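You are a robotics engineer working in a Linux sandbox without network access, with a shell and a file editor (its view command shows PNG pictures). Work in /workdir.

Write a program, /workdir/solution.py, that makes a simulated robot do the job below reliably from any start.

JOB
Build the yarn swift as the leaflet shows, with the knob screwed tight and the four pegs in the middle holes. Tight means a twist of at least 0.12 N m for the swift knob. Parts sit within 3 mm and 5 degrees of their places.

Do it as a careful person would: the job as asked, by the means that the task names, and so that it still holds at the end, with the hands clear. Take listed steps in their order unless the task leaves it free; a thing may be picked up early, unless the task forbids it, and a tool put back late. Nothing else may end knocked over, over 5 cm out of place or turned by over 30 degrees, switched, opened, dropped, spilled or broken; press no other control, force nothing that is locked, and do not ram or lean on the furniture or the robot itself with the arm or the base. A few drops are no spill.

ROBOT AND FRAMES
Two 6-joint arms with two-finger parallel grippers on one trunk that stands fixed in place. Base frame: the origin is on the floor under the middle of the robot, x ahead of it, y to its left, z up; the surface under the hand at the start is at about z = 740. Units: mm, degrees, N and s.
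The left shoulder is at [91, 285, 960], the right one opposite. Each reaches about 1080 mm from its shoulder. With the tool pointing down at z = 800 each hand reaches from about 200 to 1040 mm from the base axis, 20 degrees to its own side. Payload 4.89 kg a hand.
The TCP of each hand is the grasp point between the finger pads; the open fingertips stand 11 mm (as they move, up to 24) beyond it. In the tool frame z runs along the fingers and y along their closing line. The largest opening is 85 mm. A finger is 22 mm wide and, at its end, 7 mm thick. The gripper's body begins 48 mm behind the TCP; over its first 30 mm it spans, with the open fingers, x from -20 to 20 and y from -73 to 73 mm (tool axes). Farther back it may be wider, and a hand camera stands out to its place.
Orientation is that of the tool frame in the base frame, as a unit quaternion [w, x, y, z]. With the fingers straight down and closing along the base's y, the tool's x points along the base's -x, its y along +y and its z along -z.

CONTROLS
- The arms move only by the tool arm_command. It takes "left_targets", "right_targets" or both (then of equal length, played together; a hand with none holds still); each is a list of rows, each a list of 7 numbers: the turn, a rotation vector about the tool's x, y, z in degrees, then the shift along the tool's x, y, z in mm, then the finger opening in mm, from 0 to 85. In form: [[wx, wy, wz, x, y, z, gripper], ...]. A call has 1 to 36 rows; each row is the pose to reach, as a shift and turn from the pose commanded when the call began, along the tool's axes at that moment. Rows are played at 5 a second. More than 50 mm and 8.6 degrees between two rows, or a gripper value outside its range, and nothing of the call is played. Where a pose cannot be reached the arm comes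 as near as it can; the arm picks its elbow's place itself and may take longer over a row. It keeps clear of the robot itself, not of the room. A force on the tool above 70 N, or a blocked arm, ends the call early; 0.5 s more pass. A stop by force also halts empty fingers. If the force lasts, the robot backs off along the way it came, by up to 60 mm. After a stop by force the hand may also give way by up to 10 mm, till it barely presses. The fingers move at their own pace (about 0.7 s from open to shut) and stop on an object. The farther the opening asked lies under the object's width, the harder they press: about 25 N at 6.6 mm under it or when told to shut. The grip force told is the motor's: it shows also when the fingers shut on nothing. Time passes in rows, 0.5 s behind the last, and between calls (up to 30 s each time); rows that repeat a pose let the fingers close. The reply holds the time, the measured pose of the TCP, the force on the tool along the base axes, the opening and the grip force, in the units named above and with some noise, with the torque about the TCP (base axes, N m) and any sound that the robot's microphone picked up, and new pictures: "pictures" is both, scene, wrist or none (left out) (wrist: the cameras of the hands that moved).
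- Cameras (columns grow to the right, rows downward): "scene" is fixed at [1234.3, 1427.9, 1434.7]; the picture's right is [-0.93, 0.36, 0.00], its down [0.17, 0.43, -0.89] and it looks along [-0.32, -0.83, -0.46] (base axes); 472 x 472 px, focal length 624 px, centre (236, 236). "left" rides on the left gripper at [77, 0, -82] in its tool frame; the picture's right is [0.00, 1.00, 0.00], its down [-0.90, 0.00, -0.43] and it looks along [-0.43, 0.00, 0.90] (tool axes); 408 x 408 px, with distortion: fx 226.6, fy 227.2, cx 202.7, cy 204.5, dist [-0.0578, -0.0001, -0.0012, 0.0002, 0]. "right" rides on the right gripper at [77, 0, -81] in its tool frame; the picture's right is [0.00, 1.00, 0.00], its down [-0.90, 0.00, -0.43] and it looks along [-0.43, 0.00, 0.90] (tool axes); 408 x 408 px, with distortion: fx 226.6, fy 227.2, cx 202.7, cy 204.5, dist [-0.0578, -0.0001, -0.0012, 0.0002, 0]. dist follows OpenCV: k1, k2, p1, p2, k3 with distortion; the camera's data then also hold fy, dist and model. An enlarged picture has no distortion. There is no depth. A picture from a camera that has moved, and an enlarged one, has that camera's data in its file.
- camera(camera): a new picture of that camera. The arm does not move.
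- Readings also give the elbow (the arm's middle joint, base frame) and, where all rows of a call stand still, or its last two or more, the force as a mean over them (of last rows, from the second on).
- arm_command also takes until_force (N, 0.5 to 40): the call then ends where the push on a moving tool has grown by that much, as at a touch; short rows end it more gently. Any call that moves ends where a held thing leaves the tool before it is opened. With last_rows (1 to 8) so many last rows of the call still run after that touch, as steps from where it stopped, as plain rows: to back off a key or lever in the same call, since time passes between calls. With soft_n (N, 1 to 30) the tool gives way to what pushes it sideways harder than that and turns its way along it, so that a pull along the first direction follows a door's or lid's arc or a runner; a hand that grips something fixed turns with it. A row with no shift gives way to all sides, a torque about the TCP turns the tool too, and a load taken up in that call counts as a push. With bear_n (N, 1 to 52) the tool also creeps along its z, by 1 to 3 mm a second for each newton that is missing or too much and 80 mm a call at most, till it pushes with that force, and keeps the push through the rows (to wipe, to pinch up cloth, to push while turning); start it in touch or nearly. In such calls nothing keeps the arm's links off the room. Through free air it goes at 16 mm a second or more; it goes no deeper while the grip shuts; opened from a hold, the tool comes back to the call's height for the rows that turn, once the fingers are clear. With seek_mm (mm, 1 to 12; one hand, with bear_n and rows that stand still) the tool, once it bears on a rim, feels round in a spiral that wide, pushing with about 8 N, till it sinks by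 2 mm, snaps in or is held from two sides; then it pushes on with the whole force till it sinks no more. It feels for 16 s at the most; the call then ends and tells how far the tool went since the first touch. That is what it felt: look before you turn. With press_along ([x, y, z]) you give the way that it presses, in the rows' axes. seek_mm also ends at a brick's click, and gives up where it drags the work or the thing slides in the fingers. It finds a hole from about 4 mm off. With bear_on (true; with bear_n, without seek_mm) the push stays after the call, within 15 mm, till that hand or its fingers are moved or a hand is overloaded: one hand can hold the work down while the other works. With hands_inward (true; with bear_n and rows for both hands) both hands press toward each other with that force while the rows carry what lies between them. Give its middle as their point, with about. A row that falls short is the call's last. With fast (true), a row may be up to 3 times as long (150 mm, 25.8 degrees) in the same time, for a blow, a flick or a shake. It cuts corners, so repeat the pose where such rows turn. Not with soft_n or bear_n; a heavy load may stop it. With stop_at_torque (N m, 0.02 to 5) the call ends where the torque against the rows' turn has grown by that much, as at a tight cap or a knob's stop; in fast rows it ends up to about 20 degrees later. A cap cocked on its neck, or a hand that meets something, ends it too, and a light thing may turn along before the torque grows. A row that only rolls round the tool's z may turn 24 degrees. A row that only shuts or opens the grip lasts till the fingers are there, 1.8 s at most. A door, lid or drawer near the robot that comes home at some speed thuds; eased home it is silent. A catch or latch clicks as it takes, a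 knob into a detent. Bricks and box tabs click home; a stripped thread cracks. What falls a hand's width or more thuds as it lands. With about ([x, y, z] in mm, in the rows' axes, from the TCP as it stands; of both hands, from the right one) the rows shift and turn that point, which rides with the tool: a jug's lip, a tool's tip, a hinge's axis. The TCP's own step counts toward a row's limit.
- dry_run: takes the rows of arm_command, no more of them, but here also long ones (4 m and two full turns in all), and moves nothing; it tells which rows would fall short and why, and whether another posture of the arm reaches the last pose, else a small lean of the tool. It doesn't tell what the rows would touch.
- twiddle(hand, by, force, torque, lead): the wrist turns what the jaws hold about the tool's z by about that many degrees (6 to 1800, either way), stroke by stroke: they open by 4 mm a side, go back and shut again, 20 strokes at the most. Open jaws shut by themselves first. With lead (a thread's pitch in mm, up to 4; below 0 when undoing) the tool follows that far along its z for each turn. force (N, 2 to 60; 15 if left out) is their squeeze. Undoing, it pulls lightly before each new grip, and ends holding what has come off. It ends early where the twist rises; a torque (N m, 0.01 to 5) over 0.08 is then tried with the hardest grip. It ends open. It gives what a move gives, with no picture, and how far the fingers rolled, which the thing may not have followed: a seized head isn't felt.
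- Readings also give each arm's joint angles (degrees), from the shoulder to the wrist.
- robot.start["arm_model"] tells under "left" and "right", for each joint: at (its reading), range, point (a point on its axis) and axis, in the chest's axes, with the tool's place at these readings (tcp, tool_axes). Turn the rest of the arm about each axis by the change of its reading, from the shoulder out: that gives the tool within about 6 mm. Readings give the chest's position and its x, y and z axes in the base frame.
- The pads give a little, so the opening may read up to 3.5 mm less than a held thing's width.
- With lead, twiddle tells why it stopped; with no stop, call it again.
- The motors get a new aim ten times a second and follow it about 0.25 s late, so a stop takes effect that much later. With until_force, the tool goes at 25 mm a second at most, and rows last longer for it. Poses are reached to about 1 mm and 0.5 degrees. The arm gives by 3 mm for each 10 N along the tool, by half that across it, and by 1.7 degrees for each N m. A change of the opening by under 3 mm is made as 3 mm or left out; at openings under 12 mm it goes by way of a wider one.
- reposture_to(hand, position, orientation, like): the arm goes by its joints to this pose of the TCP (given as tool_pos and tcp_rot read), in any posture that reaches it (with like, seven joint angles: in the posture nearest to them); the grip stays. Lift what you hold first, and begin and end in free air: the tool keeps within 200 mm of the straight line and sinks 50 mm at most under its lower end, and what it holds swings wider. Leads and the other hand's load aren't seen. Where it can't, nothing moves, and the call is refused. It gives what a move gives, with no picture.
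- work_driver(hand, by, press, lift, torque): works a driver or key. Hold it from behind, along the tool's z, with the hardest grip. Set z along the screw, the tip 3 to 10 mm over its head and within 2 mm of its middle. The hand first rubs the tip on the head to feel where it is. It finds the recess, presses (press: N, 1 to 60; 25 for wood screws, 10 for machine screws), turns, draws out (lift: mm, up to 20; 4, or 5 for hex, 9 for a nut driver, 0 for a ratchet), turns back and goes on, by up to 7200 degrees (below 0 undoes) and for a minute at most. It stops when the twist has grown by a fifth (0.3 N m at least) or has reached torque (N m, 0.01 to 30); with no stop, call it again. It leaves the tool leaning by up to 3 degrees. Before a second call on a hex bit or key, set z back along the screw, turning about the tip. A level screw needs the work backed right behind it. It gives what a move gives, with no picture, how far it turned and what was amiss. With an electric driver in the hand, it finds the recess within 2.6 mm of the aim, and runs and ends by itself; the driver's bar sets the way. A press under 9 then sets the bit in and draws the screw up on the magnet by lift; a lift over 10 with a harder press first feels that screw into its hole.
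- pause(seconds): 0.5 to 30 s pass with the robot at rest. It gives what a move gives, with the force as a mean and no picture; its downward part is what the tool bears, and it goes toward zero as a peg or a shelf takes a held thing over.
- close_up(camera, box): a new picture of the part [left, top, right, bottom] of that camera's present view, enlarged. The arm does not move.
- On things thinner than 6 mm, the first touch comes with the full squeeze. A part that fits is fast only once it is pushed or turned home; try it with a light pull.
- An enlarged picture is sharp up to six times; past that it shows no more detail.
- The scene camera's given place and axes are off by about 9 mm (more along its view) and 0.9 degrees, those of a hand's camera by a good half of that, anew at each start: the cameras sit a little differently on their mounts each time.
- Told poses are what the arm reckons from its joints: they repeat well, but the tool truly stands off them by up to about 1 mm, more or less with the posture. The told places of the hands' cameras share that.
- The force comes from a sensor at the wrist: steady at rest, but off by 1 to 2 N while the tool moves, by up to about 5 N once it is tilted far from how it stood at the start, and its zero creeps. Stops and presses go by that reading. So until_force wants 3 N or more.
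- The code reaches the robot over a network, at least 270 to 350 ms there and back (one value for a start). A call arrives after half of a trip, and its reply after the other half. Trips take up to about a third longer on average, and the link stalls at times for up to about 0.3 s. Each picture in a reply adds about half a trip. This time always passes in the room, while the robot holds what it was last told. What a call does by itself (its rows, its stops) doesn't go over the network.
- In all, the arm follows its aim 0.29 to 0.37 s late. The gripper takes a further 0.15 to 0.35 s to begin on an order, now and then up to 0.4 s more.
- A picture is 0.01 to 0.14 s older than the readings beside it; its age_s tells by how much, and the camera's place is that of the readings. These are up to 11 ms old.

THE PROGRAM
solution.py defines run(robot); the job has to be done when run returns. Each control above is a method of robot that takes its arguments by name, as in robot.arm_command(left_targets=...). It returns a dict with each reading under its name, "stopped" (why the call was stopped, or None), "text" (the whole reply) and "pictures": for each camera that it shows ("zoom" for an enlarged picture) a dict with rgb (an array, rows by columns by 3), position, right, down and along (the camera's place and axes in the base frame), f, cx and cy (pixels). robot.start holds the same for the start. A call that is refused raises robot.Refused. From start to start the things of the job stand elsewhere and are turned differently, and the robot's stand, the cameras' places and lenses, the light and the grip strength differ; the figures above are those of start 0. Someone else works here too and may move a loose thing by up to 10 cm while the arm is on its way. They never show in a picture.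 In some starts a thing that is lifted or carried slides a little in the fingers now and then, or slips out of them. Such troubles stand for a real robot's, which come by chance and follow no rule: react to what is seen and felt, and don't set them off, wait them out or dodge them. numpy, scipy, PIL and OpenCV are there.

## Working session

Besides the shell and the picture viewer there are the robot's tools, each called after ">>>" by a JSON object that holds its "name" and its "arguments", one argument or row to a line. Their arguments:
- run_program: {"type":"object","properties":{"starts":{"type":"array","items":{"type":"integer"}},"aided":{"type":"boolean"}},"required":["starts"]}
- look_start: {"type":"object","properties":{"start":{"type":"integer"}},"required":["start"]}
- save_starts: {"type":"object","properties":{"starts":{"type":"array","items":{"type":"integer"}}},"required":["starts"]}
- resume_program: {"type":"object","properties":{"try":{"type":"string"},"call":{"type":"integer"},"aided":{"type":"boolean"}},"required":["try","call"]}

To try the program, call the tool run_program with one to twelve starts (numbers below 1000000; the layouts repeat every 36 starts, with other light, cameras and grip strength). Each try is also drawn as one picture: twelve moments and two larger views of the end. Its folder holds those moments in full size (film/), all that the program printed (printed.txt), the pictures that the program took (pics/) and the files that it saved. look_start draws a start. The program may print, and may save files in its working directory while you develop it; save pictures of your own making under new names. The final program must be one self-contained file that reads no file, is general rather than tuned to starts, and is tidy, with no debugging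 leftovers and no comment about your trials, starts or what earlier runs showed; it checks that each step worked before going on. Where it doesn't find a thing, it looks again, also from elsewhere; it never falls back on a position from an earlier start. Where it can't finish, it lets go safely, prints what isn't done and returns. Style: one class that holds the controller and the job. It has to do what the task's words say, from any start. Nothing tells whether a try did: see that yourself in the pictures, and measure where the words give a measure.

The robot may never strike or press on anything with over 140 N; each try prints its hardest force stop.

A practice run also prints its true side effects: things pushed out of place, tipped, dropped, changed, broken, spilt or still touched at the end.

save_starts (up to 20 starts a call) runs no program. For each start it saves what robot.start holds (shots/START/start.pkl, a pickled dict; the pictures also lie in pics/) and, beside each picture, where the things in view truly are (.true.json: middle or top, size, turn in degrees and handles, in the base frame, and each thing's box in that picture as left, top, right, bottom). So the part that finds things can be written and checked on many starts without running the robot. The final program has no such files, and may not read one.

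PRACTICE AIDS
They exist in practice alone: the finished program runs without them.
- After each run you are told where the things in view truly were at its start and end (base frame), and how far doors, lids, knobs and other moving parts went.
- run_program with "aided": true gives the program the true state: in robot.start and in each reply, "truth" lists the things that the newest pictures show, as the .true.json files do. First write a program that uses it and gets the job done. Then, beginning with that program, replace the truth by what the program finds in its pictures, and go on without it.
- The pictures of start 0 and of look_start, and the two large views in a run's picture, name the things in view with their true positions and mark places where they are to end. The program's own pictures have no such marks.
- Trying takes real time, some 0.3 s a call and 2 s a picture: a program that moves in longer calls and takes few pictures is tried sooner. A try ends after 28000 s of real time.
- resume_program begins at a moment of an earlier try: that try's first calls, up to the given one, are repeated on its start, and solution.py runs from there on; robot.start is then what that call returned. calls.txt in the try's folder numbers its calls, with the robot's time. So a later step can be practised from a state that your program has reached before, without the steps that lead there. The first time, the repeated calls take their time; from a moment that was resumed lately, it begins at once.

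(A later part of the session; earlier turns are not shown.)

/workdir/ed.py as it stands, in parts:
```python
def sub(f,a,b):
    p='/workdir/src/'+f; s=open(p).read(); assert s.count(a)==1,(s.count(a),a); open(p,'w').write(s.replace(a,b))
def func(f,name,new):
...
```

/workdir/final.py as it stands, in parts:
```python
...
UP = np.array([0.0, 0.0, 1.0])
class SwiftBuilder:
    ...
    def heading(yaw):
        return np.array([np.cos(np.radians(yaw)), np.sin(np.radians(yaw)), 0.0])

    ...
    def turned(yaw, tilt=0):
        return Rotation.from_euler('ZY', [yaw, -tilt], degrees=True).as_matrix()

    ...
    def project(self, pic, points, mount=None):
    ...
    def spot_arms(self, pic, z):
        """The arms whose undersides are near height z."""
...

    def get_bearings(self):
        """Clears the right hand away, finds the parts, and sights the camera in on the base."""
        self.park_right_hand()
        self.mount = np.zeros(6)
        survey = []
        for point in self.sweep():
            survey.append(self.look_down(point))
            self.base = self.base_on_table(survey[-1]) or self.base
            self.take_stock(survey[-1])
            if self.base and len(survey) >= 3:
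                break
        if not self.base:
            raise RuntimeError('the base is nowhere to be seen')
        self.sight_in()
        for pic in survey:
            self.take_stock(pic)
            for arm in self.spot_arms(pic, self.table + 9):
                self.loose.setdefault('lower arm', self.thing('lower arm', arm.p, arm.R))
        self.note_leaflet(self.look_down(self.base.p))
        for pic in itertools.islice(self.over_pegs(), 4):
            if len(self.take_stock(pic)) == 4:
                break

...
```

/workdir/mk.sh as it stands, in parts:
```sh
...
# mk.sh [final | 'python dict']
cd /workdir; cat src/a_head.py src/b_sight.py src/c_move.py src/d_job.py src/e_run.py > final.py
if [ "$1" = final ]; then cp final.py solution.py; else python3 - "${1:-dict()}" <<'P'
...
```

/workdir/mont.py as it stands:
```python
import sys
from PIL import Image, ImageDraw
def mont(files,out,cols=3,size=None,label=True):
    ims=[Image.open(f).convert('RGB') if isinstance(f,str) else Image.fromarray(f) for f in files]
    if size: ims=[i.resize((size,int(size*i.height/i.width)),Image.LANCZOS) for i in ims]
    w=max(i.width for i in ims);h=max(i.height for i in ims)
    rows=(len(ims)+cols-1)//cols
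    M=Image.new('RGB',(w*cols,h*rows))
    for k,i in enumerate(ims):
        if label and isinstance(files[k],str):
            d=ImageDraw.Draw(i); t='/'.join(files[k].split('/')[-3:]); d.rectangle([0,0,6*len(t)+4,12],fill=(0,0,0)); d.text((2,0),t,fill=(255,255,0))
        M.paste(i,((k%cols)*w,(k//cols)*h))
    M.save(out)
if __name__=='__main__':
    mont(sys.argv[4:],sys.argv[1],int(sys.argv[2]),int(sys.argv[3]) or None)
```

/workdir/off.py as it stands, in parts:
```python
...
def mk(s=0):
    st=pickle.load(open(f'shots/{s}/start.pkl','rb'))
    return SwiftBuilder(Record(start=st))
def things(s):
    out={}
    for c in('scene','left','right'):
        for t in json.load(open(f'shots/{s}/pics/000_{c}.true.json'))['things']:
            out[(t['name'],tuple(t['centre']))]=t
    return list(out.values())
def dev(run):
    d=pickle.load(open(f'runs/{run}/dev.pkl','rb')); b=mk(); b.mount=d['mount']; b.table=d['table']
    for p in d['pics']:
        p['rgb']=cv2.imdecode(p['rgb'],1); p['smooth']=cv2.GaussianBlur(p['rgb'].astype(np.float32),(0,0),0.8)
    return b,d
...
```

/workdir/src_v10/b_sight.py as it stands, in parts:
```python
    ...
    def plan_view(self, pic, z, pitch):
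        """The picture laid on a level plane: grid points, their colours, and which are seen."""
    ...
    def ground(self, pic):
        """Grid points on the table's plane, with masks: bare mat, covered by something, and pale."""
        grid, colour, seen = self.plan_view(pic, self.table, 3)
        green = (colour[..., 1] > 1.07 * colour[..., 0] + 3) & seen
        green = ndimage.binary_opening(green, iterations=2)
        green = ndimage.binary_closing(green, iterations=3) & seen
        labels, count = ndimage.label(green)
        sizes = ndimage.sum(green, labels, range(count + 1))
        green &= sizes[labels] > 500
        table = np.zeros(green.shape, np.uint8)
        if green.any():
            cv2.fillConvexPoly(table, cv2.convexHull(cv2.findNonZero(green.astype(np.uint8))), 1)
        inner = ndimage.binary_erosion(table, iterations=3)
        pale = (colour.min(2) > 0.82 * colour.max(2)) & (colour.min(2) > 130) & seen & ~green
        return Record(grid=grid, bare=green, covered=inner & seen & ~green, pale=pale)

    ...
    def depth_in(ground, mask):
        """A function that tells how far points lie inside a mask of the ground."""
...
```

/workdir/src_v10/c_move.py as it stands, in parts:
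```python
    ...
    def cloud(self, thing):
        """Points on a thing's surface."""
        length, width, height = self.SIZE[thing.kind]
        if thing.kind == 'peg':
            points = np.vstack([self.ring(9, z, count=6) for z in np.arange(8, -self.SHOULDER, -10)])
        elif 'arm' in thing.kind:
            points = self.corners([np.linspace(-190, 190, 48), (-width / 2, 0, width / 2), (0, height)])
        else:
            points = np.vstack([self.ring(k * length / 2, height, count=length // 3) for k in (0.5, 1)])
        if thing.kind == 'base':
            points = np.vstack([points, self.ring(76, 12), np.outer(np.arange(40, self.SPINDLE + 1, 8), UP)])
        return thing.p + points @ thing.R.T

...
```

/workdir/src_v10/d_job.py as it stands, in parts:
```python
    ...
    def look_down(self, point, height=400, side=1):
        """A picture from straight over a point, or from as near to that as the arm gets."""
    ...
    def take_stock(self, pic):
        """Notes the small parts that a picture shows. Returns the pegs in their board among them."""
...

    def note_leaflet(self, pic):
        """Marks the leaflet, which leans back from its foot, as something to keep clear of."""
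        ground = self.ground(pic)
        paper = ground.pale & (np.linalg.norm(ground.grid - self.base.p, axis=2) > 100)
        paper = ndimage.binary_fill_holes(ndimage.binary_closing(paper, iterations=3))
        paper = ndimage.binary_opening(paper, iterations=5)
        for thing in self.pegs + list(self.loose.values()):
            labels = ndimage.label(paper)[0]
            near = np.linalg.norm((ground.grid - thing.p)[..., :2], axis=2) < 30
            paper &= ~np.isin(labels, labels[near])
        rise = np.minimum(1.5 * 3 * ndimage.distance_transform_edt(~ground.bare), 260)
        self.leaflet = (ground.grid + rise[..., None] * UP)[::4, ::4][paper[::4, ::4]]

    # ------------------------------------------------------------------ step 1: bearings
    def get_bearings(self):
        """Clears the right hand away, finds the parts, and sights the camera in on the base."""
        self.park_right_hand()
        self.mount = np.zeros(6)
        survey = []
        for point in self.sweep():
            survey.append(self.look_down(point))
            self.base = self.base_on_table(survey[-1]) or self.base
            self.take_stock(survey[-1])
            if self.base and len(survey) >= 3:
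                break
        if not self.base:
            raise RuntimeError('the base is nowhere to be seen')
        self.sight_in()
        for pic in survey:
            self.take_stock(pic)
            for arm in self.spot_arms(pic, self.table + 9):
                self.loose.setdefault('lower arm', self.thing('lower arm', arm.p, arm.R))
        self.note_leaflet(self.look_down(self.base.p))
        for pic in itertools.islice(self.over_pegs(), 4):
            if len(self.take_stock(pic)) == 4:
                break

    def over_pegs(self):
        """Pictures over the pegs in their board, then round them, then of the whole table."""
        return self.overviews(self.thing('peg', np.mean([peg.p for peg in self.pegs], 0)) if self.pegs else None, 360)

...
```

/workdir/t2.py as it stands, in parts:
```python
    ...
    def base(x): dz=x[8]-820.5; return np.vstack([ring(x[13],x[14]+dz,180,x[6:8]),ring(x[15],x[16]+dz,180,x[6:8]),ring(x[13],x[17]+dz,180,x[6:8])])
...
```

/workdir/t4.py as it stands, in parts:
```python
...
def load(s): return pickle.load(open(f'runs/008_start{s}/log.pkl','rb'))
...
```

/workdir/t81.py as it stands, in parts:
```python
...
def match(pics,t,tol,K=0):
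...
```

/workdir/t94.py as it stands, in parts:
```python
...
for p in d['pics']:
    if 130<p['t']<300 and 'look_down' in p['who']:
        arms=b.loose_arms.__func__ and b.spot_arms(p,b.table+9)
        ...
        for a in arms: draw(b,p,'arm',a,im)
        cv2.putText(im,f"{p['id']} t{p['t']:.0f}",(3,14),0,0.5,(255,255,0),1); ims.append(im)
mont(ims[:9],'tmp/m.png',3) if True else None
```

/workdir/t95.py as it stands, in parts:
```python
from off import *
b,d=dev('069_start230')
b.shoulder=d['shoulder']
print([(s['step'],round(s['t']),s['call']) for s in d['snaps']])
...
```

```bash
cd /workdir && export OMP_NUM_THREADS=1 OPENBLAS_NUM_THREADS=1 && cat > t96.py <<'E'
from off import *
b,d=dev('069_start230')
b.shoulder=d['shoulder']
s=[s for s in d['snaps'] if s['step']==2][0]
b.__dict__.update(s['state'])
L=b.leaflet; print(len(L))
near=L[np.linalg.norm(L[:,:2]-[1010,520],axis=1)<200]; print(near.round())
ims=[]
for p in d['pics']:
    if 'get_bearings' in p['who'] and 'look_down' in p['who']:
        print(p['id'],p['t'],p['who'])
        im=p['rgb'].copy()
        uv=b.project(p,L*[1,1,0]+b.table*UP)
        for u,v in uv.round().astype(int):
            if 0<=u<408 and 0<=v<408: cv2.circle(im,(int(u),int(v)),1,(255,0,0),-1)
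        cv2.putText(im,f"{p['id']} t{p['t']:.0f}",(3,14),0,0.5,(255,255,0),1); ims.append(im)
mont(ims[:6],'tmp/m.png',3)
E
python3 t96.py
```

```text
30
[[964. 506. 798.]
 [952. 518. 801.]
 [964. 518. 813.]
 [976. 518. 824.]
 [928. 530. 791.]
 [940. 530. 803.]
 [952. 530. 814.]
 [964. 530. 827.]
 [916. 542. 790.]
 [928. 542. 805.]
 [940. 542. 815.]
 [904. 554. 777.]
 [916. 554. 790.]
 [928. 554. 792.]
 [916. 566. 772.]
 [952. 614. 777.]
 [964. 614. 769.]
 [940. 626. 753.]
 [952. 626. 765.]
 [964. 626. 753.]
 [952. 638. 750.]]
0 10.2 look_down<get_bearings<<lambda>
1 15.4 look_down<get_bearings<<lambda>
2 20.2 look_down<get_bearings<<lambda>
13 59.2 look_down<get_bearings<<lambda>
14 61.9 look_down<overviews<get_bearings
15 72.9 look_down<overviews<get_bearings
```

View /workdir/tmp/m.png

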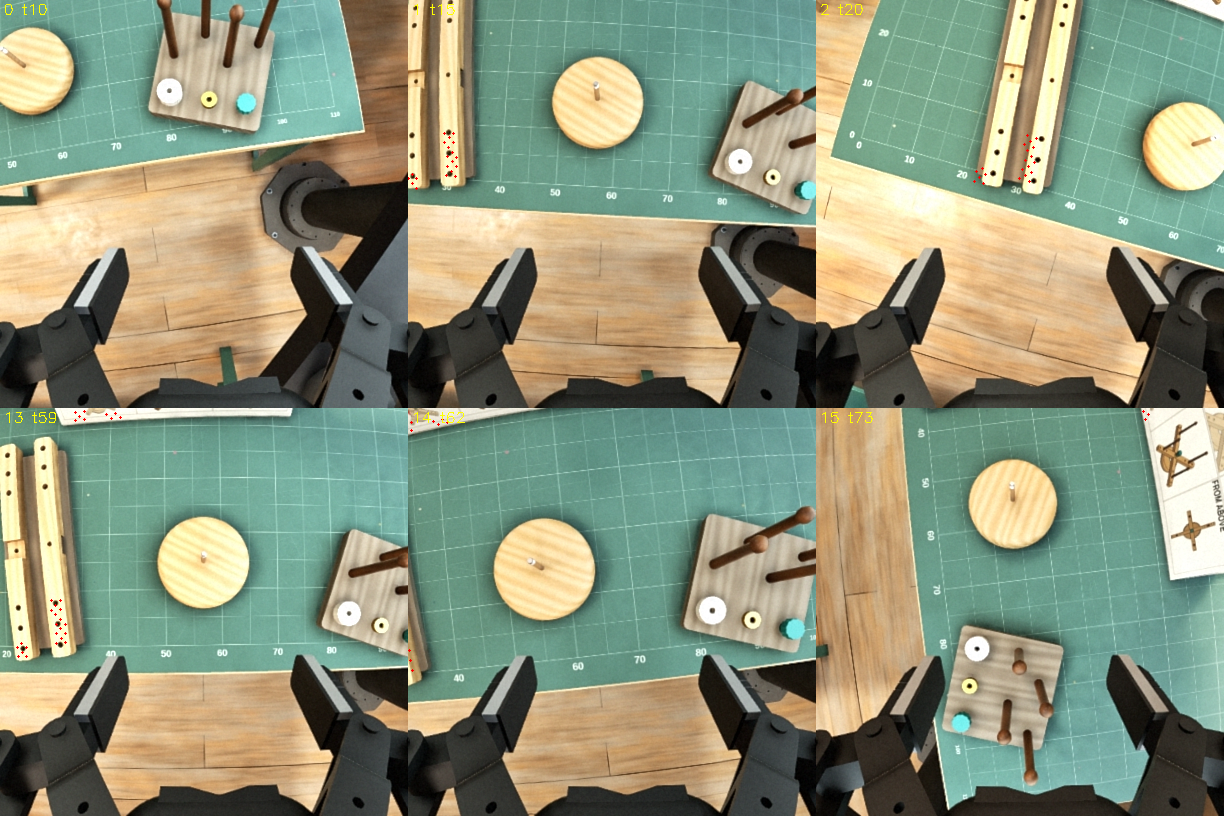

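```bash
cd /workdir && export OMP_NUM_THREADS=1 OPENBLAS_NUM_THREADS=1 && ls shots | tr '\n' ' '; python3 - <<'E'
import json
print(json.load(open('shots/14/pics/000_scene.true.json'))['things'][:3])
print({t['name'] for t in json.load(open('shots/14/pics/000_scene.true.json'))['things']})
E
ls runs/*/dev.pkl | wc -l; du -sh runs; cat > t97.py <<'E'
from off import *
import glob,re,os
out=[]
for f in sorted(glob.glob('runs/*/dev.pkl')):
    run=f.split('/')[1]; m=re.match(r'(\d+)_start(\d+)$',run)
    if not m: continue
    try: d=pickle.load(open(f,'rb'))
    except Exception: continue
    sn=[s for s in d.get('snaps',[]) if s['step']==1]
    if not sn or not d['pics'] or 'get_bearings' not in d['pics'][0]['who']: continue
    ps=[p for p in d['pics'] if p['who'].startswith('look_down<get_bearings')]
    out.append(dict(run=run,start=int(m[2]),pics=ps,state=sn[0]['state'],shoulder=d['shoulder']))
pickle.dump(out,open('tmp/leaf.pkl','wb')); print(len(out))
E
python3 t97.py
```

```text
0 1 10 11 12 13 14 15 16 17 18 19 2 3 4 5 6 7 8 9 [{'name': 'swift base', 'centre': [824.0, 282.0, 780.0], 'size': [152.0, 152.0, 81.0], 'yaw': -159.0, 'tilt': 0, 'foot_top_z': [740.0, 821.0], 'box': [172, 241, 244, 290]}, {'name': 'nylon bush', 'centre': [592.0, 174.0, 767.0], 'size': [40.0, 40.0, 14.0], 'yaw': -154.0, 'tilt': 0, 'foot_top_z': [760.0, 774.0], 'box': [198, 315, 221, 333]}, {'name': 'swift arm', 'centre': [1076.0, 493.0, 758.0], 'size': [380.0, 32.0, 18.0], 'yaw': -39.0, 'tilt': 0, 'foot_top_z': [749.0, 767.0], 'box': [100, 204, 240, 236]}]
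{'swift peg', 'nylon bush', 'swift peg board', 'brass collar', 'swift base', 'swift knob', 'swift arm'}
199
12G	runs
158
```

```bash
cd /workdir && export OMP_NUM_THREADS=1 OPENBLAS_NUM_THREADS=1 && cat > t98.py <<'E'
from off import *
R=pickle.load(open('tmp/leaf.pkl','rb')); b=mk()
for r in R:
    T=things(r['start']%36); L=r['state']['leaflet']; bad={}
    for t in T:
        loc=(L-t['centre'])@b.turned(t['yaw'])
        n=((abs(loc[:,0])<t['size'][0]/2+15)&(abs(loc[:,1])<t['size'][1]/2+25)).sum()
        if n: bad[t['name']]=bad.get(t['name'],0)+int(n)
    if bad or len(L)<5: print(r['run'],r['start']%36,len(L),bad)
print(np.percentile([len(r['state']['leaflet']) for r in R],[0,10,25,50,75,100]))
E
python3 t98.py
```

```text
026_start12 12 0 {}
029_start6 6 327 {'yarn swift leaflet': 327}
032_start36 0 66 {'swift arm': 6}
033_start42 6 325 {'yarn swift leaflet': 325}
034_start42 6 66 {'yarn swift leaflet': 66}
036_start42 6 325 {'yarn swift leaflet': 325}
036_start50 14 0 {}
041_start50 14 0 {}
046_start78 6 316 {'yarn swift leaflet': 304}
046_start79 7 81 {'swift arm': 24}
046_start81 9 159 {'swift arm': 18}
047_start86 14 0 {}
048_start109 1 114 {'swift arm': 78}
048_start114 6 277 {'yarn swift leaflet': 277}
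048_start115 7 0 {}
052_start115 7 0 {}
052_start121 13 161 {'swift arm': 31}
052_start122 14 0 {}
056_start147 3 211 {'swift peg': 13, 'swift peg board': 16}
059_start147 3 211 {'swift peg': 14, 'swift peg board': 15}
059_start150 6 273 {'yarn swift leaflet': 273}
060_start154 10 140 {'swift arm': 41}
060_start155 11 66 {'swift arm': 44}
061_start158 14 32 {'swift arm': 16}
062_start181 1 318 {'swift arm': 7}
062_start183 3 269 {'swift peg': 19, 'swift peg board': 25}
062_start184 4 134 {'swift peg': 14, 'swift peg board': 14}
062_start186 6 328 {'yarn swift leaflet': 327}
062_start187 7 67 {'swift peg': 3, 'swift peg board': 6}
063_start191 11 186 {'swift arm': 13}
063_start194 14 68 {'swift arm': 37, 'swift peg': 2, 'swift peg board': 9}
063_start197 17 381 {'swift arm': 43}
066_start197 17 383 {'swift arm': 44}
066_start218 2 122 {'swift arm': 5}
066_start220 4 145 {'swift peg': 13, 'swift peg board': 14}
066_start222 6 312 {'swift arm': 9, 'yarn swift leaflet': 302}
067_start229 13 429 {'swift arm': 56}
069_start230 14 30 {'swift arm': 21}
069_start231 15 289 {'swift peg': 12, 'swift peg board': 12}
069_start232 16 135 {'swift arm': 19}
[  0.    60.4  104.75 183.   251.75 508.  ]
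```

```bash
cd /workdir && export OMP_NUM_THREADS=1 OPENBLAS_NUM_THREADS=1 && cat ed.py && cat > p15.py <<'E'
from ed import *
func('d_job.py','note_leaflet','''    def note_leaflet(self, pic):
        """Marks the leaflet, which leans back from its foot, as something to keep clear of."""
        ground = self.ground(pic)
        paper = ground.pale & (np.linalg.norm(ground.grid - self.base.p, axis=2) > 100)
        paper = ndimage.binary_fill_holes(ndimage.binary_closing(paper, iterations=3))
        # Brightly lit wood is as pale as paper.
        for thing in self.pegs + list(self.loose.values()) + self.spot_arms(pic, self.table + 9):
            surround = (215, 110) if 'arm' in thing.kind else (60, 60)
            paper &= (abs((ground.grid - thing.p) @ thing.R[:, :2]) > surround).any(2)
        paper = ndimage.binary_opening(paper, iterations=5)
        rise = np.minimum(1.5 * 3 * ndimage.distance_transform_edt(~ground.bare), 260)
        self.leaflet = (ground.grid + rise[..., None] * UP)[::4, ::4][paper[::4, ::4]]
''')
sub('d_job.py','''        self.note_leaflet(self.look_down(self.base.p))
        for pic in itertools.islice(self.over_pegs(), 4):
            if len(self.take_stock(pic)) == 4:
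                break
''','''        site = self.look_down(self.base.p)
        for pic in itertools.islice(self.over_pegs(), 4):
            if len(self.take_stock(pic)) == 4:
                break
        self.note_leaflet(site)
''')
sub('c_move.py','''(-width / 2, 0, width / 2), (0, height)])''','''np.linspace(-width, width, 5) / 2, (0, height)])''')
E
python3 p15.py && ./mk.sh && cat > t99.py <<'E'
from off import *
R=pickle.load(open('tmp/leaf.pkl','rb')); b=mk(); res=[]
for r in R[int(sys.argv[1])::2]:
    b.__dict__.update(r['state']); b.shoulder=r['shoulder']; old=b.leaflet
    p=r['pics'][-1]; p['rgb']=cv2.imdecode(p['rgb'],1); p['smooth']=cv2.GaussianBlur(p['rgb'].astype(np.float32),(0,0),0.8)
    b.note_leaflet(p); L=b.leaflet
    T=things(r['start']%36); bad={}
    for t in T:
        if 'leaflet' in t['name']: continue
        loc=(L-t['centre'])@b.turned(t['yaw'])
        n=((abs(loc[:,0])<t['size'][0]/2+15)&(abs(loc[:,1])<t['size'][1]/2+25)).sum()
        if n: bad[t['name']]=bad.get(t['name'],0)+int(n)
    out=(L-b.base.p)@b.heading(-48)
    if bad or (out<60).any() or len(L)<0.7*len(old): print(r['run'],r['start']%36,len(old),len(L),bad,'near side',(out<60).sum(),'lower arm' in b.loose,len(b.pegs),flush=True)
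E
python3 t99.py 0 > tmp/a.txt & python3 t99.py 1 > tmp/b.txt; wait; sort tmp/a.txt tmp/b.txt
```

```text
def sub(f,a,b):
    p='/workdir/src/'+f; s=open(p).read(); assert s.count(a)==1,(s.count(a),a); open(p,'w').write(s.replace(a,b))
def func(f,name,new):
    import re
    p='/workdir/src/'+f; s=open(p).read()
    m=re.search(r'(    @staticmethod\n)?    def '+name+r'\(.*?(?=\n\n    (?:def |@|# ---)|\n*\Z)',s,re.S); assert m,name
    new=new.strip('\n')
    if new: s=s[:m.start()]+new+s[m.end():]
    else: s=s[:m.start()]+s[m.end():].lstrip('\n')
    open(p,'w').write(s)
2254 final.py
026_start16 16 162 166 {'swift peg': 4, 'swift peg board': 4} near side 10 True 2
026_start18 18 151 155 {'swift peg': 3, 'swift peg board': 4} near side 3 True 4
027_start2 2 104 104 {} near side 4 True 4
027_start3 3 125 131 {'swift peg': 5, 'swift peg board': 6} near side 4 True 2
027_start4 4 194 194 {} near side 91 True 4
029_start11 11 250 256 {'swift peg': 6, 'swift peg board': 6} near side 6 True 2
029_start14 14 183 189 {'swift peg': 5, 'swift peg board': 6} near side 6 True 3
032_start36 0 66 60 {} near side 4 True 3
032_start39 3 248 259 {'swift peg': 11, 'swift peg board': 11} near side 11 True 2
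033_start47 11 182 188 {'swift peg': 6, 'swift peg board': 6} near side 6 True 3
034_start47 11 181 187 {'swift peg': 6, 'swift peg board': 6} near side 10 True 3
036_start50 14 0 8 {'swift peg': 5, 'swift peg board': 8} near side 6 True 4
040_start54 18 252 254 {'swift peg': 3, 'swift peg board': 3} near side 75 True 3
040_start55 19 295 300 {'swift peg': 4, 'swift peg board': 5} near side 5 True 2
040_start75 3 230 241 {'swift peg': 11, 'swift peg board': 11} near side 11 True 2
041_start50 14 0 8 {'swift peg': 6, 'swift peg board': 8} near side 6 True 4
041_start75 3 234 242 {'swift peg': 7, 'swift peg board': 8} near side 8 True 2
041_start76 4 153 153 {} near side 27 True 5
046_start78 6 316 316 {} near side 12 True 3
046_start79 7 81 56 {} near side 6 True 3
047_start86 14 0 6 {'swift peg': 4, 'swift peg board': 6} near side 4 True 5
047_start87 15 214 214 {} near side 3 True 5
047_start88 16 141 148 {'swift peg': 6, 'swift peg board': 7} near side 7 True 2
047_start91 19 289 293 {'swift peg': 4, 'swift peg board': 4} near side 4 True 2
048_start109 1 114 36 {} near side 36 True 2
048_start112 4 148 148 {} near side 13 True 4
052_start122 14 0 6 {'swift peg': 5, 'swift peg board': 6} near side 4 True 3
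056_start127 19 313 318 {'swift peg': 5, 'swift peg board': 5} near side 5 True 2
056_start147 3 211 206 {'swift peg': 10, 'swift peg board': 11} near side 11 True 2
056_start149 5 216 219 {'swift peg': 3, 'swift peg board': 3} near side 3 True 2
059_start148 4 166 166 {} near side 57 True 4
059_start151 7 83 83 {} near side 83 True 4
060_start155 11 66 31 {} near side 0 True 4
061_start156 12 51 51 {} near side 30 True 4
061_start158 14 32 16 {} near side 0 True 4
062_start183 3 269 243 {} near side 5 True 4
062_start189 9 138 138 {} near side 4 True 4
063_start189 9 138 138 {} near side 4 True 4
063_start194 14 68 0 {} near side 0 True 4
063_start197 17 381 337 {} near side 14 True 4
066_start197 17 383 339 {} near side 14 True 4
067_start229 13 429 370 {} near side 145 True 4
069_start230 14 30 9 {} near side 0 True 4
069_start254 2 102 102 {} near side 14 True 4
```

```bash
cd /workdir && export OMP_NUM_THREADS=1 OPENBLAS_NUM_THREADS=1 && cat > t100.py <<'E'
from off import *
R=pickle.load(open('tmp/leaf.pkl','rb')); b=mk(); ims=[]
for r in R:
    if r['run'] not in sys.argv[1:]: continue
    b.__dict__.update(r['state']); b.shoulder=r['shoulder']
    p=r['pics'][-1]; p['rgb']=cv2.imdecode(p['rgb'],1); p['smooth']=cv2.GaussianBlur(p['rgb'].astype(np.float32),(0,0),0.8)
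    b.note_leaflet(p); L=b.leaflet; im=p['rgb'].copy()
    if len(L):
      for u,v in b.project(p,L*[1,1,0]+b.table*UP).round().astype(int):
        if 0<=u<408 and 0<=v<408: cv2.circle(im,(int(u),int(v)),1,(255,0,0),-1)
    cv2.putText(im,r['run'],(3,400),0,0.5,(255,255,0),1); ims.append(im)
mont(ims,'tmp/m.png',3)
E
python3 t100.py 027_start4 059_start151 067_start229 048_start109 056_start147 061_start156 040_start54 063_start194 069_start254
```

```text
(no output)
```

View /workdir/tmp/m.png

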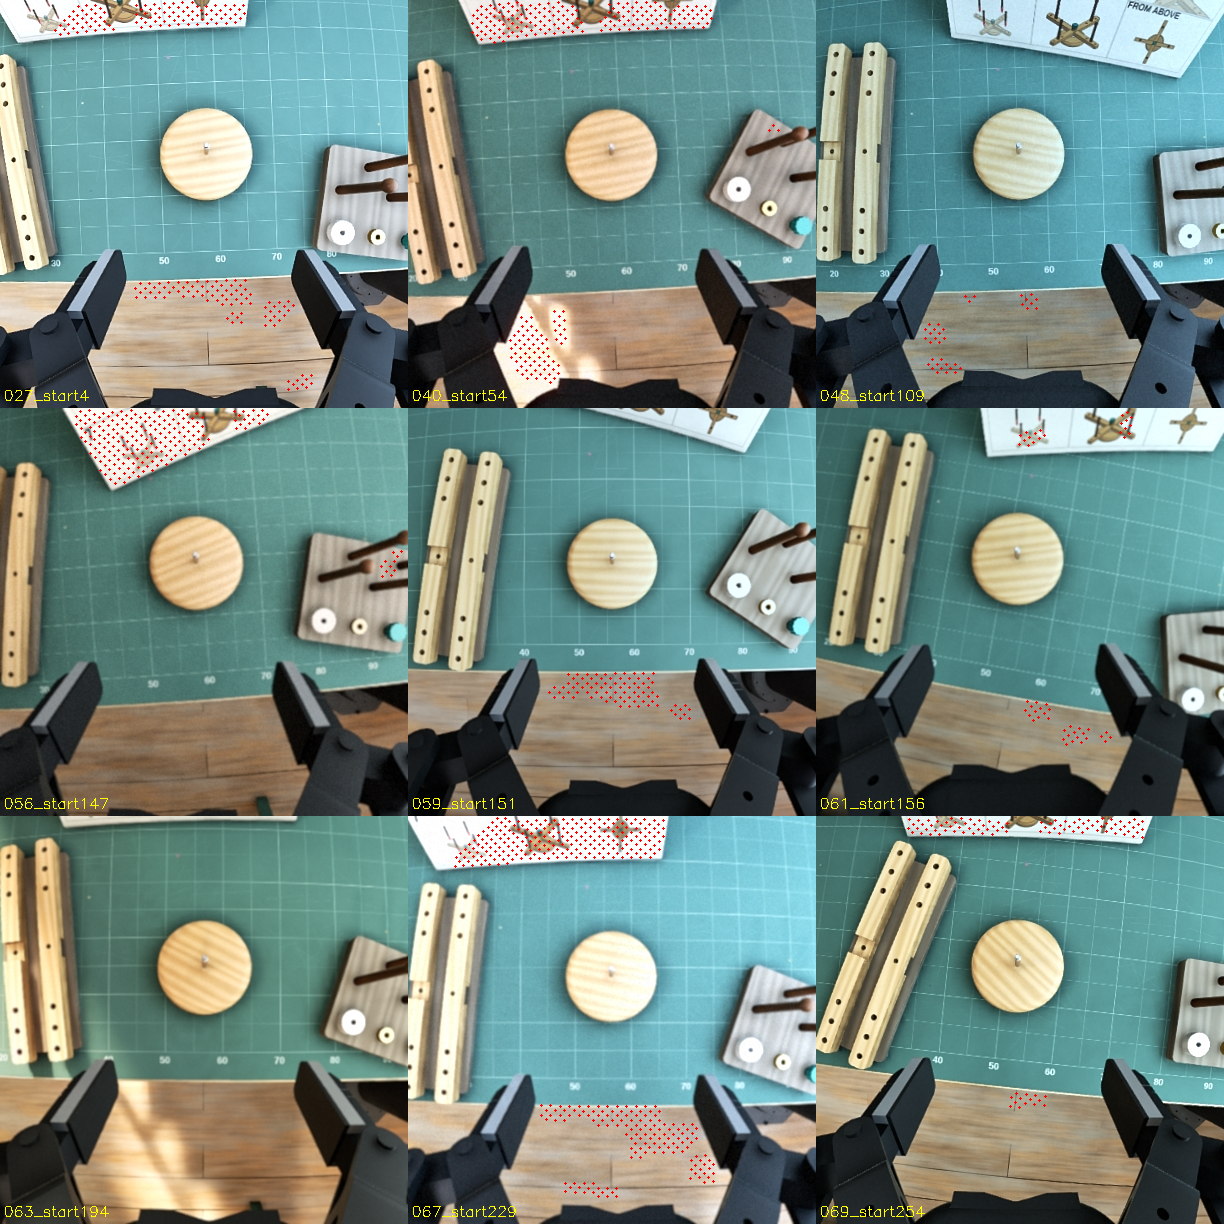

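```bash
cd /workdir && export OMP_NUM_THREADS=1 OPENBLAS_NUM_THREADS=1 && sed -n '/def prepared/,/def camera/p;/def plan_view/,/def outline/p' src/b_sight.py; grep -n "\.pale\|\.bare\|\.covered" src/*.py | cut -c1-150; cat > t101.py <<'E'
from off import *
R=pickle.load(open('tmp/leaf.pkl','rb')); b=mk(); rows=[]
for r in R:
    b.__dict__.update(r['state']); b.shoulder=r['shoulder']
    p=r['pics'][-1]; p['rgb']=cv2.imdecode(p['rgb'],1); p['smooth']=cv2.GaussianBlur(p['rgb'].astype(np.float32),(0,0),0.8)
    grid,col,seen=b.plan_view(p,b.table,3)
    s=np.log((col[...,1]+1)/(col[...,0]+1)); green=(col[...,1]>1.07*col[...,0]+3)&seen
    d=np.linalg.norm(grid-b.base.p,axis=2); out=(grid-b.base.p)@b.heading(-48)
    sm=np.median(s[green]); ring=seen&(d>95)&(d<125)&(out>0)
    far=seen&(out>200)&(abs((grid-b.base.p)@b.heading(42))<130)&(col[...,1]>170)&(s<0.5*sm)&(col[...,2]>0.85*col[...,0])
    rows.append((r['run'],r['start']%36,sm,np.percentile(s[ring],2)/sm,far.sum(),np.median(s[far])/sm if far.sum()>50 else np.nan,np.percentile(s[far],90)/sm if far.sum()>50 else np.nan,np.median(col[far].min(1)/col[far].max(1)) if far.sum()>50 else np.nan))
A=np.array([r[2:] for r in rows],float)
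print(np.nanpercentile(A,[0,2,10,50,90,98,100],axis=0).round(2))
for r in sorted(rows,key=lambda r:r[3])[:6]: print(r[0],np.round(r[2:],2))
print()
for r in sorted([r for r in rows if r[4]>50],key=lambda r:-r[5])[:12]: print(r[0],np.round(r[2:],2))
E
python3 t101.py
```

```text
    def prepared(self, pic):
        """The picture with what belongs to it: camera axes, hand pose, opening and load."""
        u, _, vt = np.linalg.svd(np.array([pic['right'], pic['down'], pic['along']], float))
        return dict(pic, axes=u @ vt, pose=self.pose(), gap=self.gap(),
                    load=self.in_hand() if self.held else None,
                    smooth=cv2.GaussianBlur(pic['rgb'].astype(np.float32), (0, 0), 0.8))

    def camera(self, pic, mount=None):
    def plan_view(self, pic, z, pitch):
        """The picture laid on a level plane: grid points, their colours, and which are seen."""
        eye, axes = self.camera(pic)
        middle = eye + axes[2] * (z - eye[2]) / axes[2][2]
        steps = np.arange(-1.1 * (eye[2] - z), 1.1 * (eye[2] - z), pitch)
        grid = middle + np.stack(np.meshgrid(steps, steps, [0.0]), -1)[:, :, 0]
        uv = self.project(pic, grid)
        return grid, self.sample(pic['smooth'], uv), self.sample(self.unhidden(pic), uv) > 0

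    # ------------------------------------------------------------------ fitting outlines

    def outline(self, pic, kind, p, R, mount=None, held=False):
src/b_sight.py:431:        off_table = self.depth_in(ground, ~(ground.bare | ground.covered))
src/b_sight.py:476:        on_table = self.depth_in(ground, ground.bare | ground.covered)
src/b_sight.py:571:        on_table = self.depth_in(ground, ground.bare | ground.covered)
src/d_job.py:106:        paper = ground.pale & (np.linalg.norm(ground.grid - self.base.p, axis=2) > 100)
src/d_job.py:113:        rise = np.minimum(1.5 * 3 * ndimage.distance_transform_edt(~ground.bare), 260)
src/d_job.py:202:        room = self.depth_in(ground, ~ground.covered | own)
src/d_job.py:431:        surface = ground.grid[ground.covered if on_board else ground.bare]
src/d_job.py:443:        free, bare = self.depth_in(ground, ~ground.covered), self.depth_in(ground, ground.bare)
src/d_job.py:900:            room = self.depth_in(ground, ground.bare)(spots)
src/d_job.py:1029:        on_table = self.depth_in(ground, ground.bare | ground.covered)
[[ 3.10000e-01 -2.50000e-01  0.00000e+00 -1.50000e-01 -1.30000e-01
   8.00000e-01]
 [ 3.50000e-01  3.00000e-01  2.84600e+01 -8.00000e-02 -5.00000e-02
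   8.90000e-01]
 [ 3.70000e-01  8.40000e-01  4.08600e+02 -4.00000e-02 -1.00000e-02
   9.30000e-01]
 [ 4.30000e-01  8.80000e-01  1.47800e+03  3.00000e-02  6.00000e-02
   9.60000e-01]
 [ 4.80000e-01  9.10000e-01  2.08250e+03  1.00000e-01  1.20000e-01
   9.90000e-01]
 [ 5.30000e-01  9.20000e-01  2.33552e+03  1.70000e-01  2.40000e-01
   1.00000e+00]
 [ 5.90000e-01  9.30000e-01  2.58700e+03  2.80000e-01  3.20000e-01
   1.00000e+00]]
040_start74 [ 4.300e-01 -2.500e-01  2.035e+03 -1.000e-02 -0.000e+00  9.200e-01]
069_start253 [ 3.50e-01  2.40e-01  1.68e+03 -2.00e-02 -0.00e+00  9.60e-01]
027_start5 [3.900e-01 2.600e-01 2.587e+03 2.000e-02 2.900e-01 9.600e-01]
066_start197 [3.800e-01 3.000e-01 2.262e+03 8.000e-02 1.000e-01 9.700e-01]
063_start197 [3.80e-01 3.00e-01 2.25e+03 8.00e-02 1.00e-01 9.70e-01]
048_start115 [0.34 0.39 0.    nan  nan  nan]

060_start155 [3.500e-01 4.900e-01 1.501e+03 2.800e-01 3.200e-01 9.000e-01]
048_start109 [5.900e-01 9.100e-01 1.854e+03 2.600e-01 2.700e-01 8.000e-01]
061_start156 [5.400e-01 9.100e-01 1.855e+03 1.800e-01 1.900e-01 9.000e-01]
059_start151 [4.90e-01 9.30e-01 4.64e+02 1.70e-01 1.80e-01 8.90e-01]
069_start254 [5.3e-01 9.1e-01 9.8e+02 1.4e-01 1.6e-01 9.2e-01]
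041_start50 [4.30e-01 9.10e-01 1.66e+02 1.30e-01 2.10e-01 9.40e-01]
063_start193 [4.800e-01 8.600e-01 1.348e+03 1.300e-01 1.400e-01 9.400e-01]
052_start118 [4.70e-01 9.10e-01 8.75e+02 1.30e-01 1.50e-01 9.40e-01]
069_start234 [4.800e-01 8.500e-01 1.397e+03 1.200e-01 1.300e-01 9.300e-01]
040_start55 [4.800e-01 8.700e-01 2.069e+03 1.200e-01 1.300e-01 9.400e-01]
046_start55 [4.800e-01 8.800e-01 2.054e+03 1.200e-01 1.300e-01 9.400e-01]
036_start48 [5.500e-01 8.900e-01 1.712e+03 1.100e-01 1.200e-01 9.400e-01]
```

```bash
cd /workdir && export OMP_NUM_THREADS=1 OPENBLAS_NUM_THREADS=1 && cat > p16.py <<'E'
from ed import *
func('d_job.py','note_leaflet','''    def note_leaflet(self, pic):
        """Marks the leaflet, which stands on the mat and leans back beyond it, as something to keep clear of."""
        ground = self.ground(pic)
        paper = ground.pale & (np.linalg.norm(ground.grid - self.base.p, axis=2) > 100)
        paper = ndimage.binary_fill_holes(ndimage.binary_closing(paper, iterations=3))
        # Brightly lit wood is as pale as paper.
        for thing in self.pegs + list(self.loose.values()) + self.spot_arms(pic, self.table + 9):
            surround = (215, 110) if 'arm' in thing.kind else (70, 70)
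            paper &= (abs((ground.grid - thing.p) @ thing.R[:, :2]) > surround).any(2)
        labels = ndimage.label(ndimage.binary_opening(paper, iterations=5))[0]
        astride = np.intersect1d(labels[ground.covered], labels[~(ground.covered | ground.bare)])
        paper = np.isin(labels, astride[astride > 0])
        rise = np.minimum(1.5 * 3 * ndimage.distance_transform_edt(~ground.bare), 260)
        self.leaflet = (ground.grid + rise[..., None] * UP)[::4, ::4][paper[::4, ::4]]
''')
sub('b_sight.py','''        green = (colour[..., 1] > 1.07 * colour[..., 0] + 3) & seen
''','''        tint = colour[..., 1] / (colour[..., 0] + 3)
        green = (tint > 1.07) & seen
        green &= tint > np.median(tint[green]) ** 0.35 if green.any() else False
''')
sub('b_sight.py','''colour.min(2) > 0.82 * colour.max(2)''','''colour.min(2) > 0.77 * colour.max(2)''')
E
python3 p16.py && ./mk.sh && cat > t102.py <<'E'
from off import *
R=pickle.load(open('tmp/leaf.pkl','rb')); b=mk(); res=[]
for r in R[int(sys.argv[1])::2]:
    b.__dict__.update(r['state']); b.shoulder=r['shoulder']; old=b.leaflet
    p=r['pics'][-1]; p['rgb']=cv2.imdecode(p['rgb'],1); p['smooth']=cv2.GaussianBlur(p['rgb'].astype(np.float32),(0,0),0.8)
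    b.note_leaflet(p); res.append((r['run'],r['start']%36,old,b.leaflet,len(b.pegs)))
pickle.dump(res,open(f'tmp/lf{sys.argv[1]}.pkl','wb'))
E
cat > t103.py <<'E'
import pickle,numpy as np
from scipy.spatial import cKDTree as K
res=sorted(pickle.load(open('tmp/lf0.pkl','rb'))+pickle.load(open('tmp/lf1.pkl','rb')),key=lambda r:(r[1],r[0]))
for lay in range(20):
    G=[r for r in res if r[1]==lay]; line=[]
    for r in G:
        L=r[3]; others=[K(q[3][:,:2]) for q in G if q is not r and len(q[3])]
        bad=0 if not len(L) or not others else (np.mean([k.query(L[:,:2])[0]<30 for k in others],0)<0.4).sum()
        line.append(f"{len(L)}"+(f"!{bad}({r[0]},{r[4]})" if bad>2 else ''))
    print(lay,' '.join(line))
E
python3 t102.py 0 & python3 t102.py 1; wait; python3 t103.py
```

```text
2258 final.py
0 194 0 0 0 0 0 0
1 335 519!102(032_start37,2) 343 303 312 309 460!126(069_start253,4)
2 112 160 370!122(040_start74,4) 184 166 133 108
3 129 251 233 238 207 200 199 243 243 258
4 116 109 432!203(040_start76,4) 153 136 110 123 133
5 425!111(027_start5,4) 279 304 244 219 216 289 219
6 329 328 52 328 311 277 278 340 306
7 64 81 77 51 0 0 76 61 55
8 186 243 261 174 258 243 226 229
9 130 184 234 150 148 110 145 145 179
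10 95 99 0 94 80 106 112 82 69
11 254 187 185 191 187 168 176 209
12 0 431!128(036_start48,4) 185 210 237 202 195 225 230
13 178 258 150 402!269(052_start121,4) 175 137 233
14 188!121(029_start14,3) 0 0 0 0 27 0 0
15 195 242 217 239 200 279!11(069_start231,4)
16 162 143 141 103 101 133
17 345 269 265 398 357 482!135(063_start197,4) 482!134(066_start197,4) 312
18 153 181 140 162 169 184
19 288 304 302 293 319 533!150(061_start127,5) 182 228 186
```

```bash
cd /workdir && export OMP_NUM_THREADS=1 OPENBLAS_NUM_THREADS=1 && python3 t100.py 069_start253 040_start74 040_start76 027_start5 036_start48 052_start121 029_start14 063_start197 061_start127 069_start252 069_start230 034_start42
```

```text
(no output)
```

View /workdir/tmp/m.png

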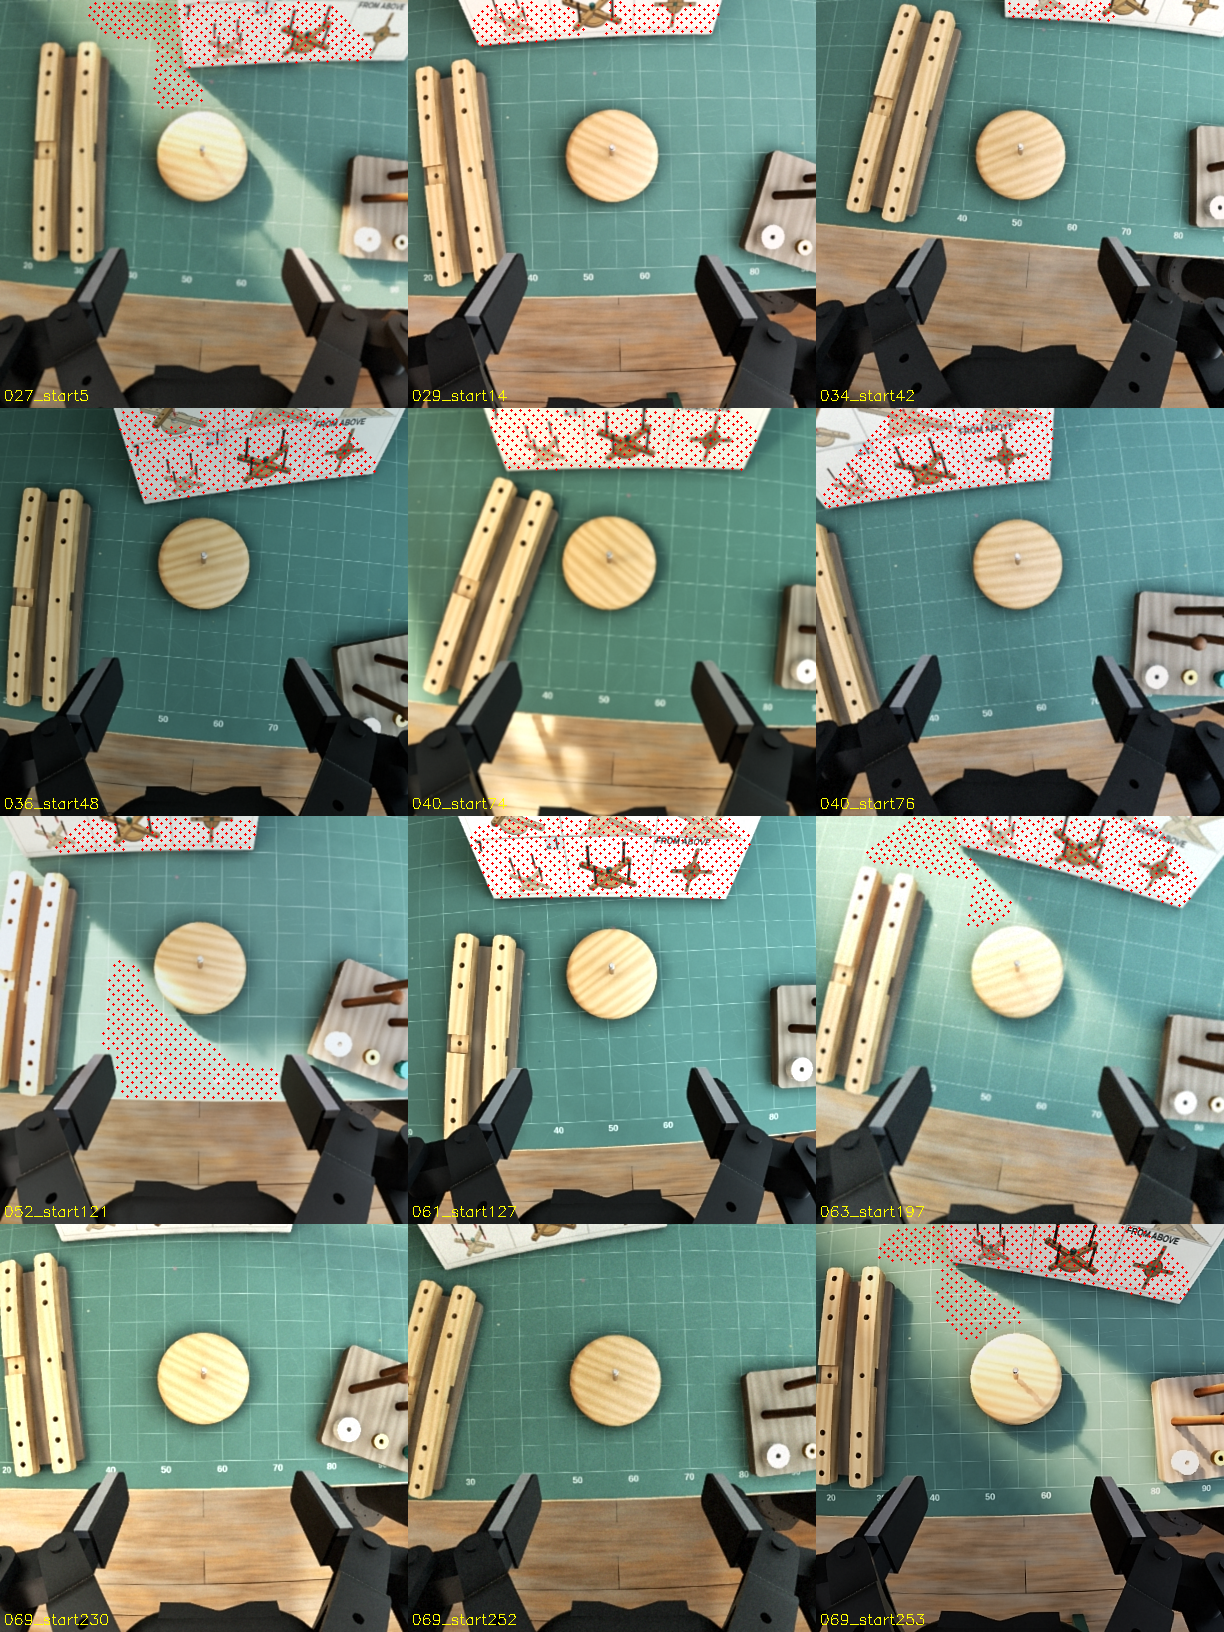

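```bash
cd /workdir && export OMP_NUM_THREADS=1 OPENBLAS_NUM_THREADS=1 && cat > p17.py <<'E'
from ed import *
func('d_job.py','note_leaflet','''    def note_leaflet(self, pic):
        """Marks the leaflet, which leans back from its foot, as something to keep clear of."""
        ground = self.ground(pic)
        paper = ground.pale & (np.linalg.norm(ground.grid - self.base.p, axis=2) > 100)
        paper = ndimage.binary_fill_holes(ndimage.binary_closing(paper, iterations=3))
        # Wood and floor can be as pale as paper, but only the leaflet reaches out behind the mat.
        for thing in self.pegs + list(self.loose.values()) + self.spot_arms(pic, self.table + 9):
            surround = (215, 110) if 'arm' in thing.kind else (70, 70)
            paper &= (abs((ground.grid - thing.p) @ thing.R[:, :2]) > surround).any(2)
        labels = ndimage.label(ndimage.binary_opening(paper, iterations=5))[0]
        behind = (self.depth_in(ground, ground.bare)(0.8 * ground.grid) > 0) & ~(ground.covered | ground.bare)
        paper = np.isin(labels, labels[behind & (labels > 0)])
        rise = np.minimum(1.5 * 3 * ndimage.distance_transform_edt(~ground.bare), 260)
        self.leaflet = (ground.grid + rise[..., None] * UP)[::4, ::4][paper[::4, ::4]]
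''')
sub('b_sight.py','''        tint = colour[..., 1] / (colour[..., 0] + 3)
        green = (tint > 1.07) & seen
        green &= tint > np.median(tint[green]) ** 0.35 if green.any() else False
''','''        pale = (colour.min(2) > 0.78 * colour.max(2)) & (colour.min(2) > 130) & seen
        green = (colour[..., 1] > 1.07 * colour[..., 0] + 3) & seen & ~(pale & (colour[..., 2] > colour[..., 1]))
''')
sub('b_sight.py','''        pale = (colour.min(2) > 0.77 * colour.max(2)) & (colour.min(2) > 130) & seen & ~green
''','')
sub('b_sight.py','pale=pale)','pale=pale & ~green)')
E
python3 p17.py && ./mk.sh && (python3 t102.py 0 & python3 t102.py 1; wait; python3 t103.py)
```

```text
2256 final.py
0 192!77(027_start0,4) 56 65 46 66 61 59
1 334 517!102(032_start37,2) 341 302 312 303 313
2 104 157 369!122(040_start74,4) 184 165 128 104
3 128 250 230 234 207 195 199 242 236 251
4 121 109 432!206(040_start76,4) 151 135 110 121 131
5 280 275 302 242 217 215 281 215
6 328 325 72 325 312 277 273 340 303
7 64 78 75 51 0 0 76 61 53
8 184 243 261 174 253 240 224 227
9 130 179 227 142 146 108 135 136 178
10 86 96 65 85 80 94 101!3(060_start154,4) 82 68
11 254 186 183 189 187 129 176 210
12 0 426!126(036_start48,4) 185 208 235 203 195 224 229
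13 178 248 148 133 175 126 233
14 186!123(029_start14,3) 0 0 0 0 23 0 9
15 194 240 216 239 198 277!11(069_start231,4)
16 158 143 141 103 101 121
17 345 268 264 392 357 324 326 312
18 151 180 139 162 169 184
19 285 298 298 289 313 521!142(061_start127,5) 180 227 181
```

```bash
cd /workdir && export OMP_NUM_THREADS=1 OPENBLAS_NUM_THREADS=1 && python3 t100.py 032_start37 027_start0 069_start231 048_start109 059_start151 060_start155
```

```text
(no output)
```

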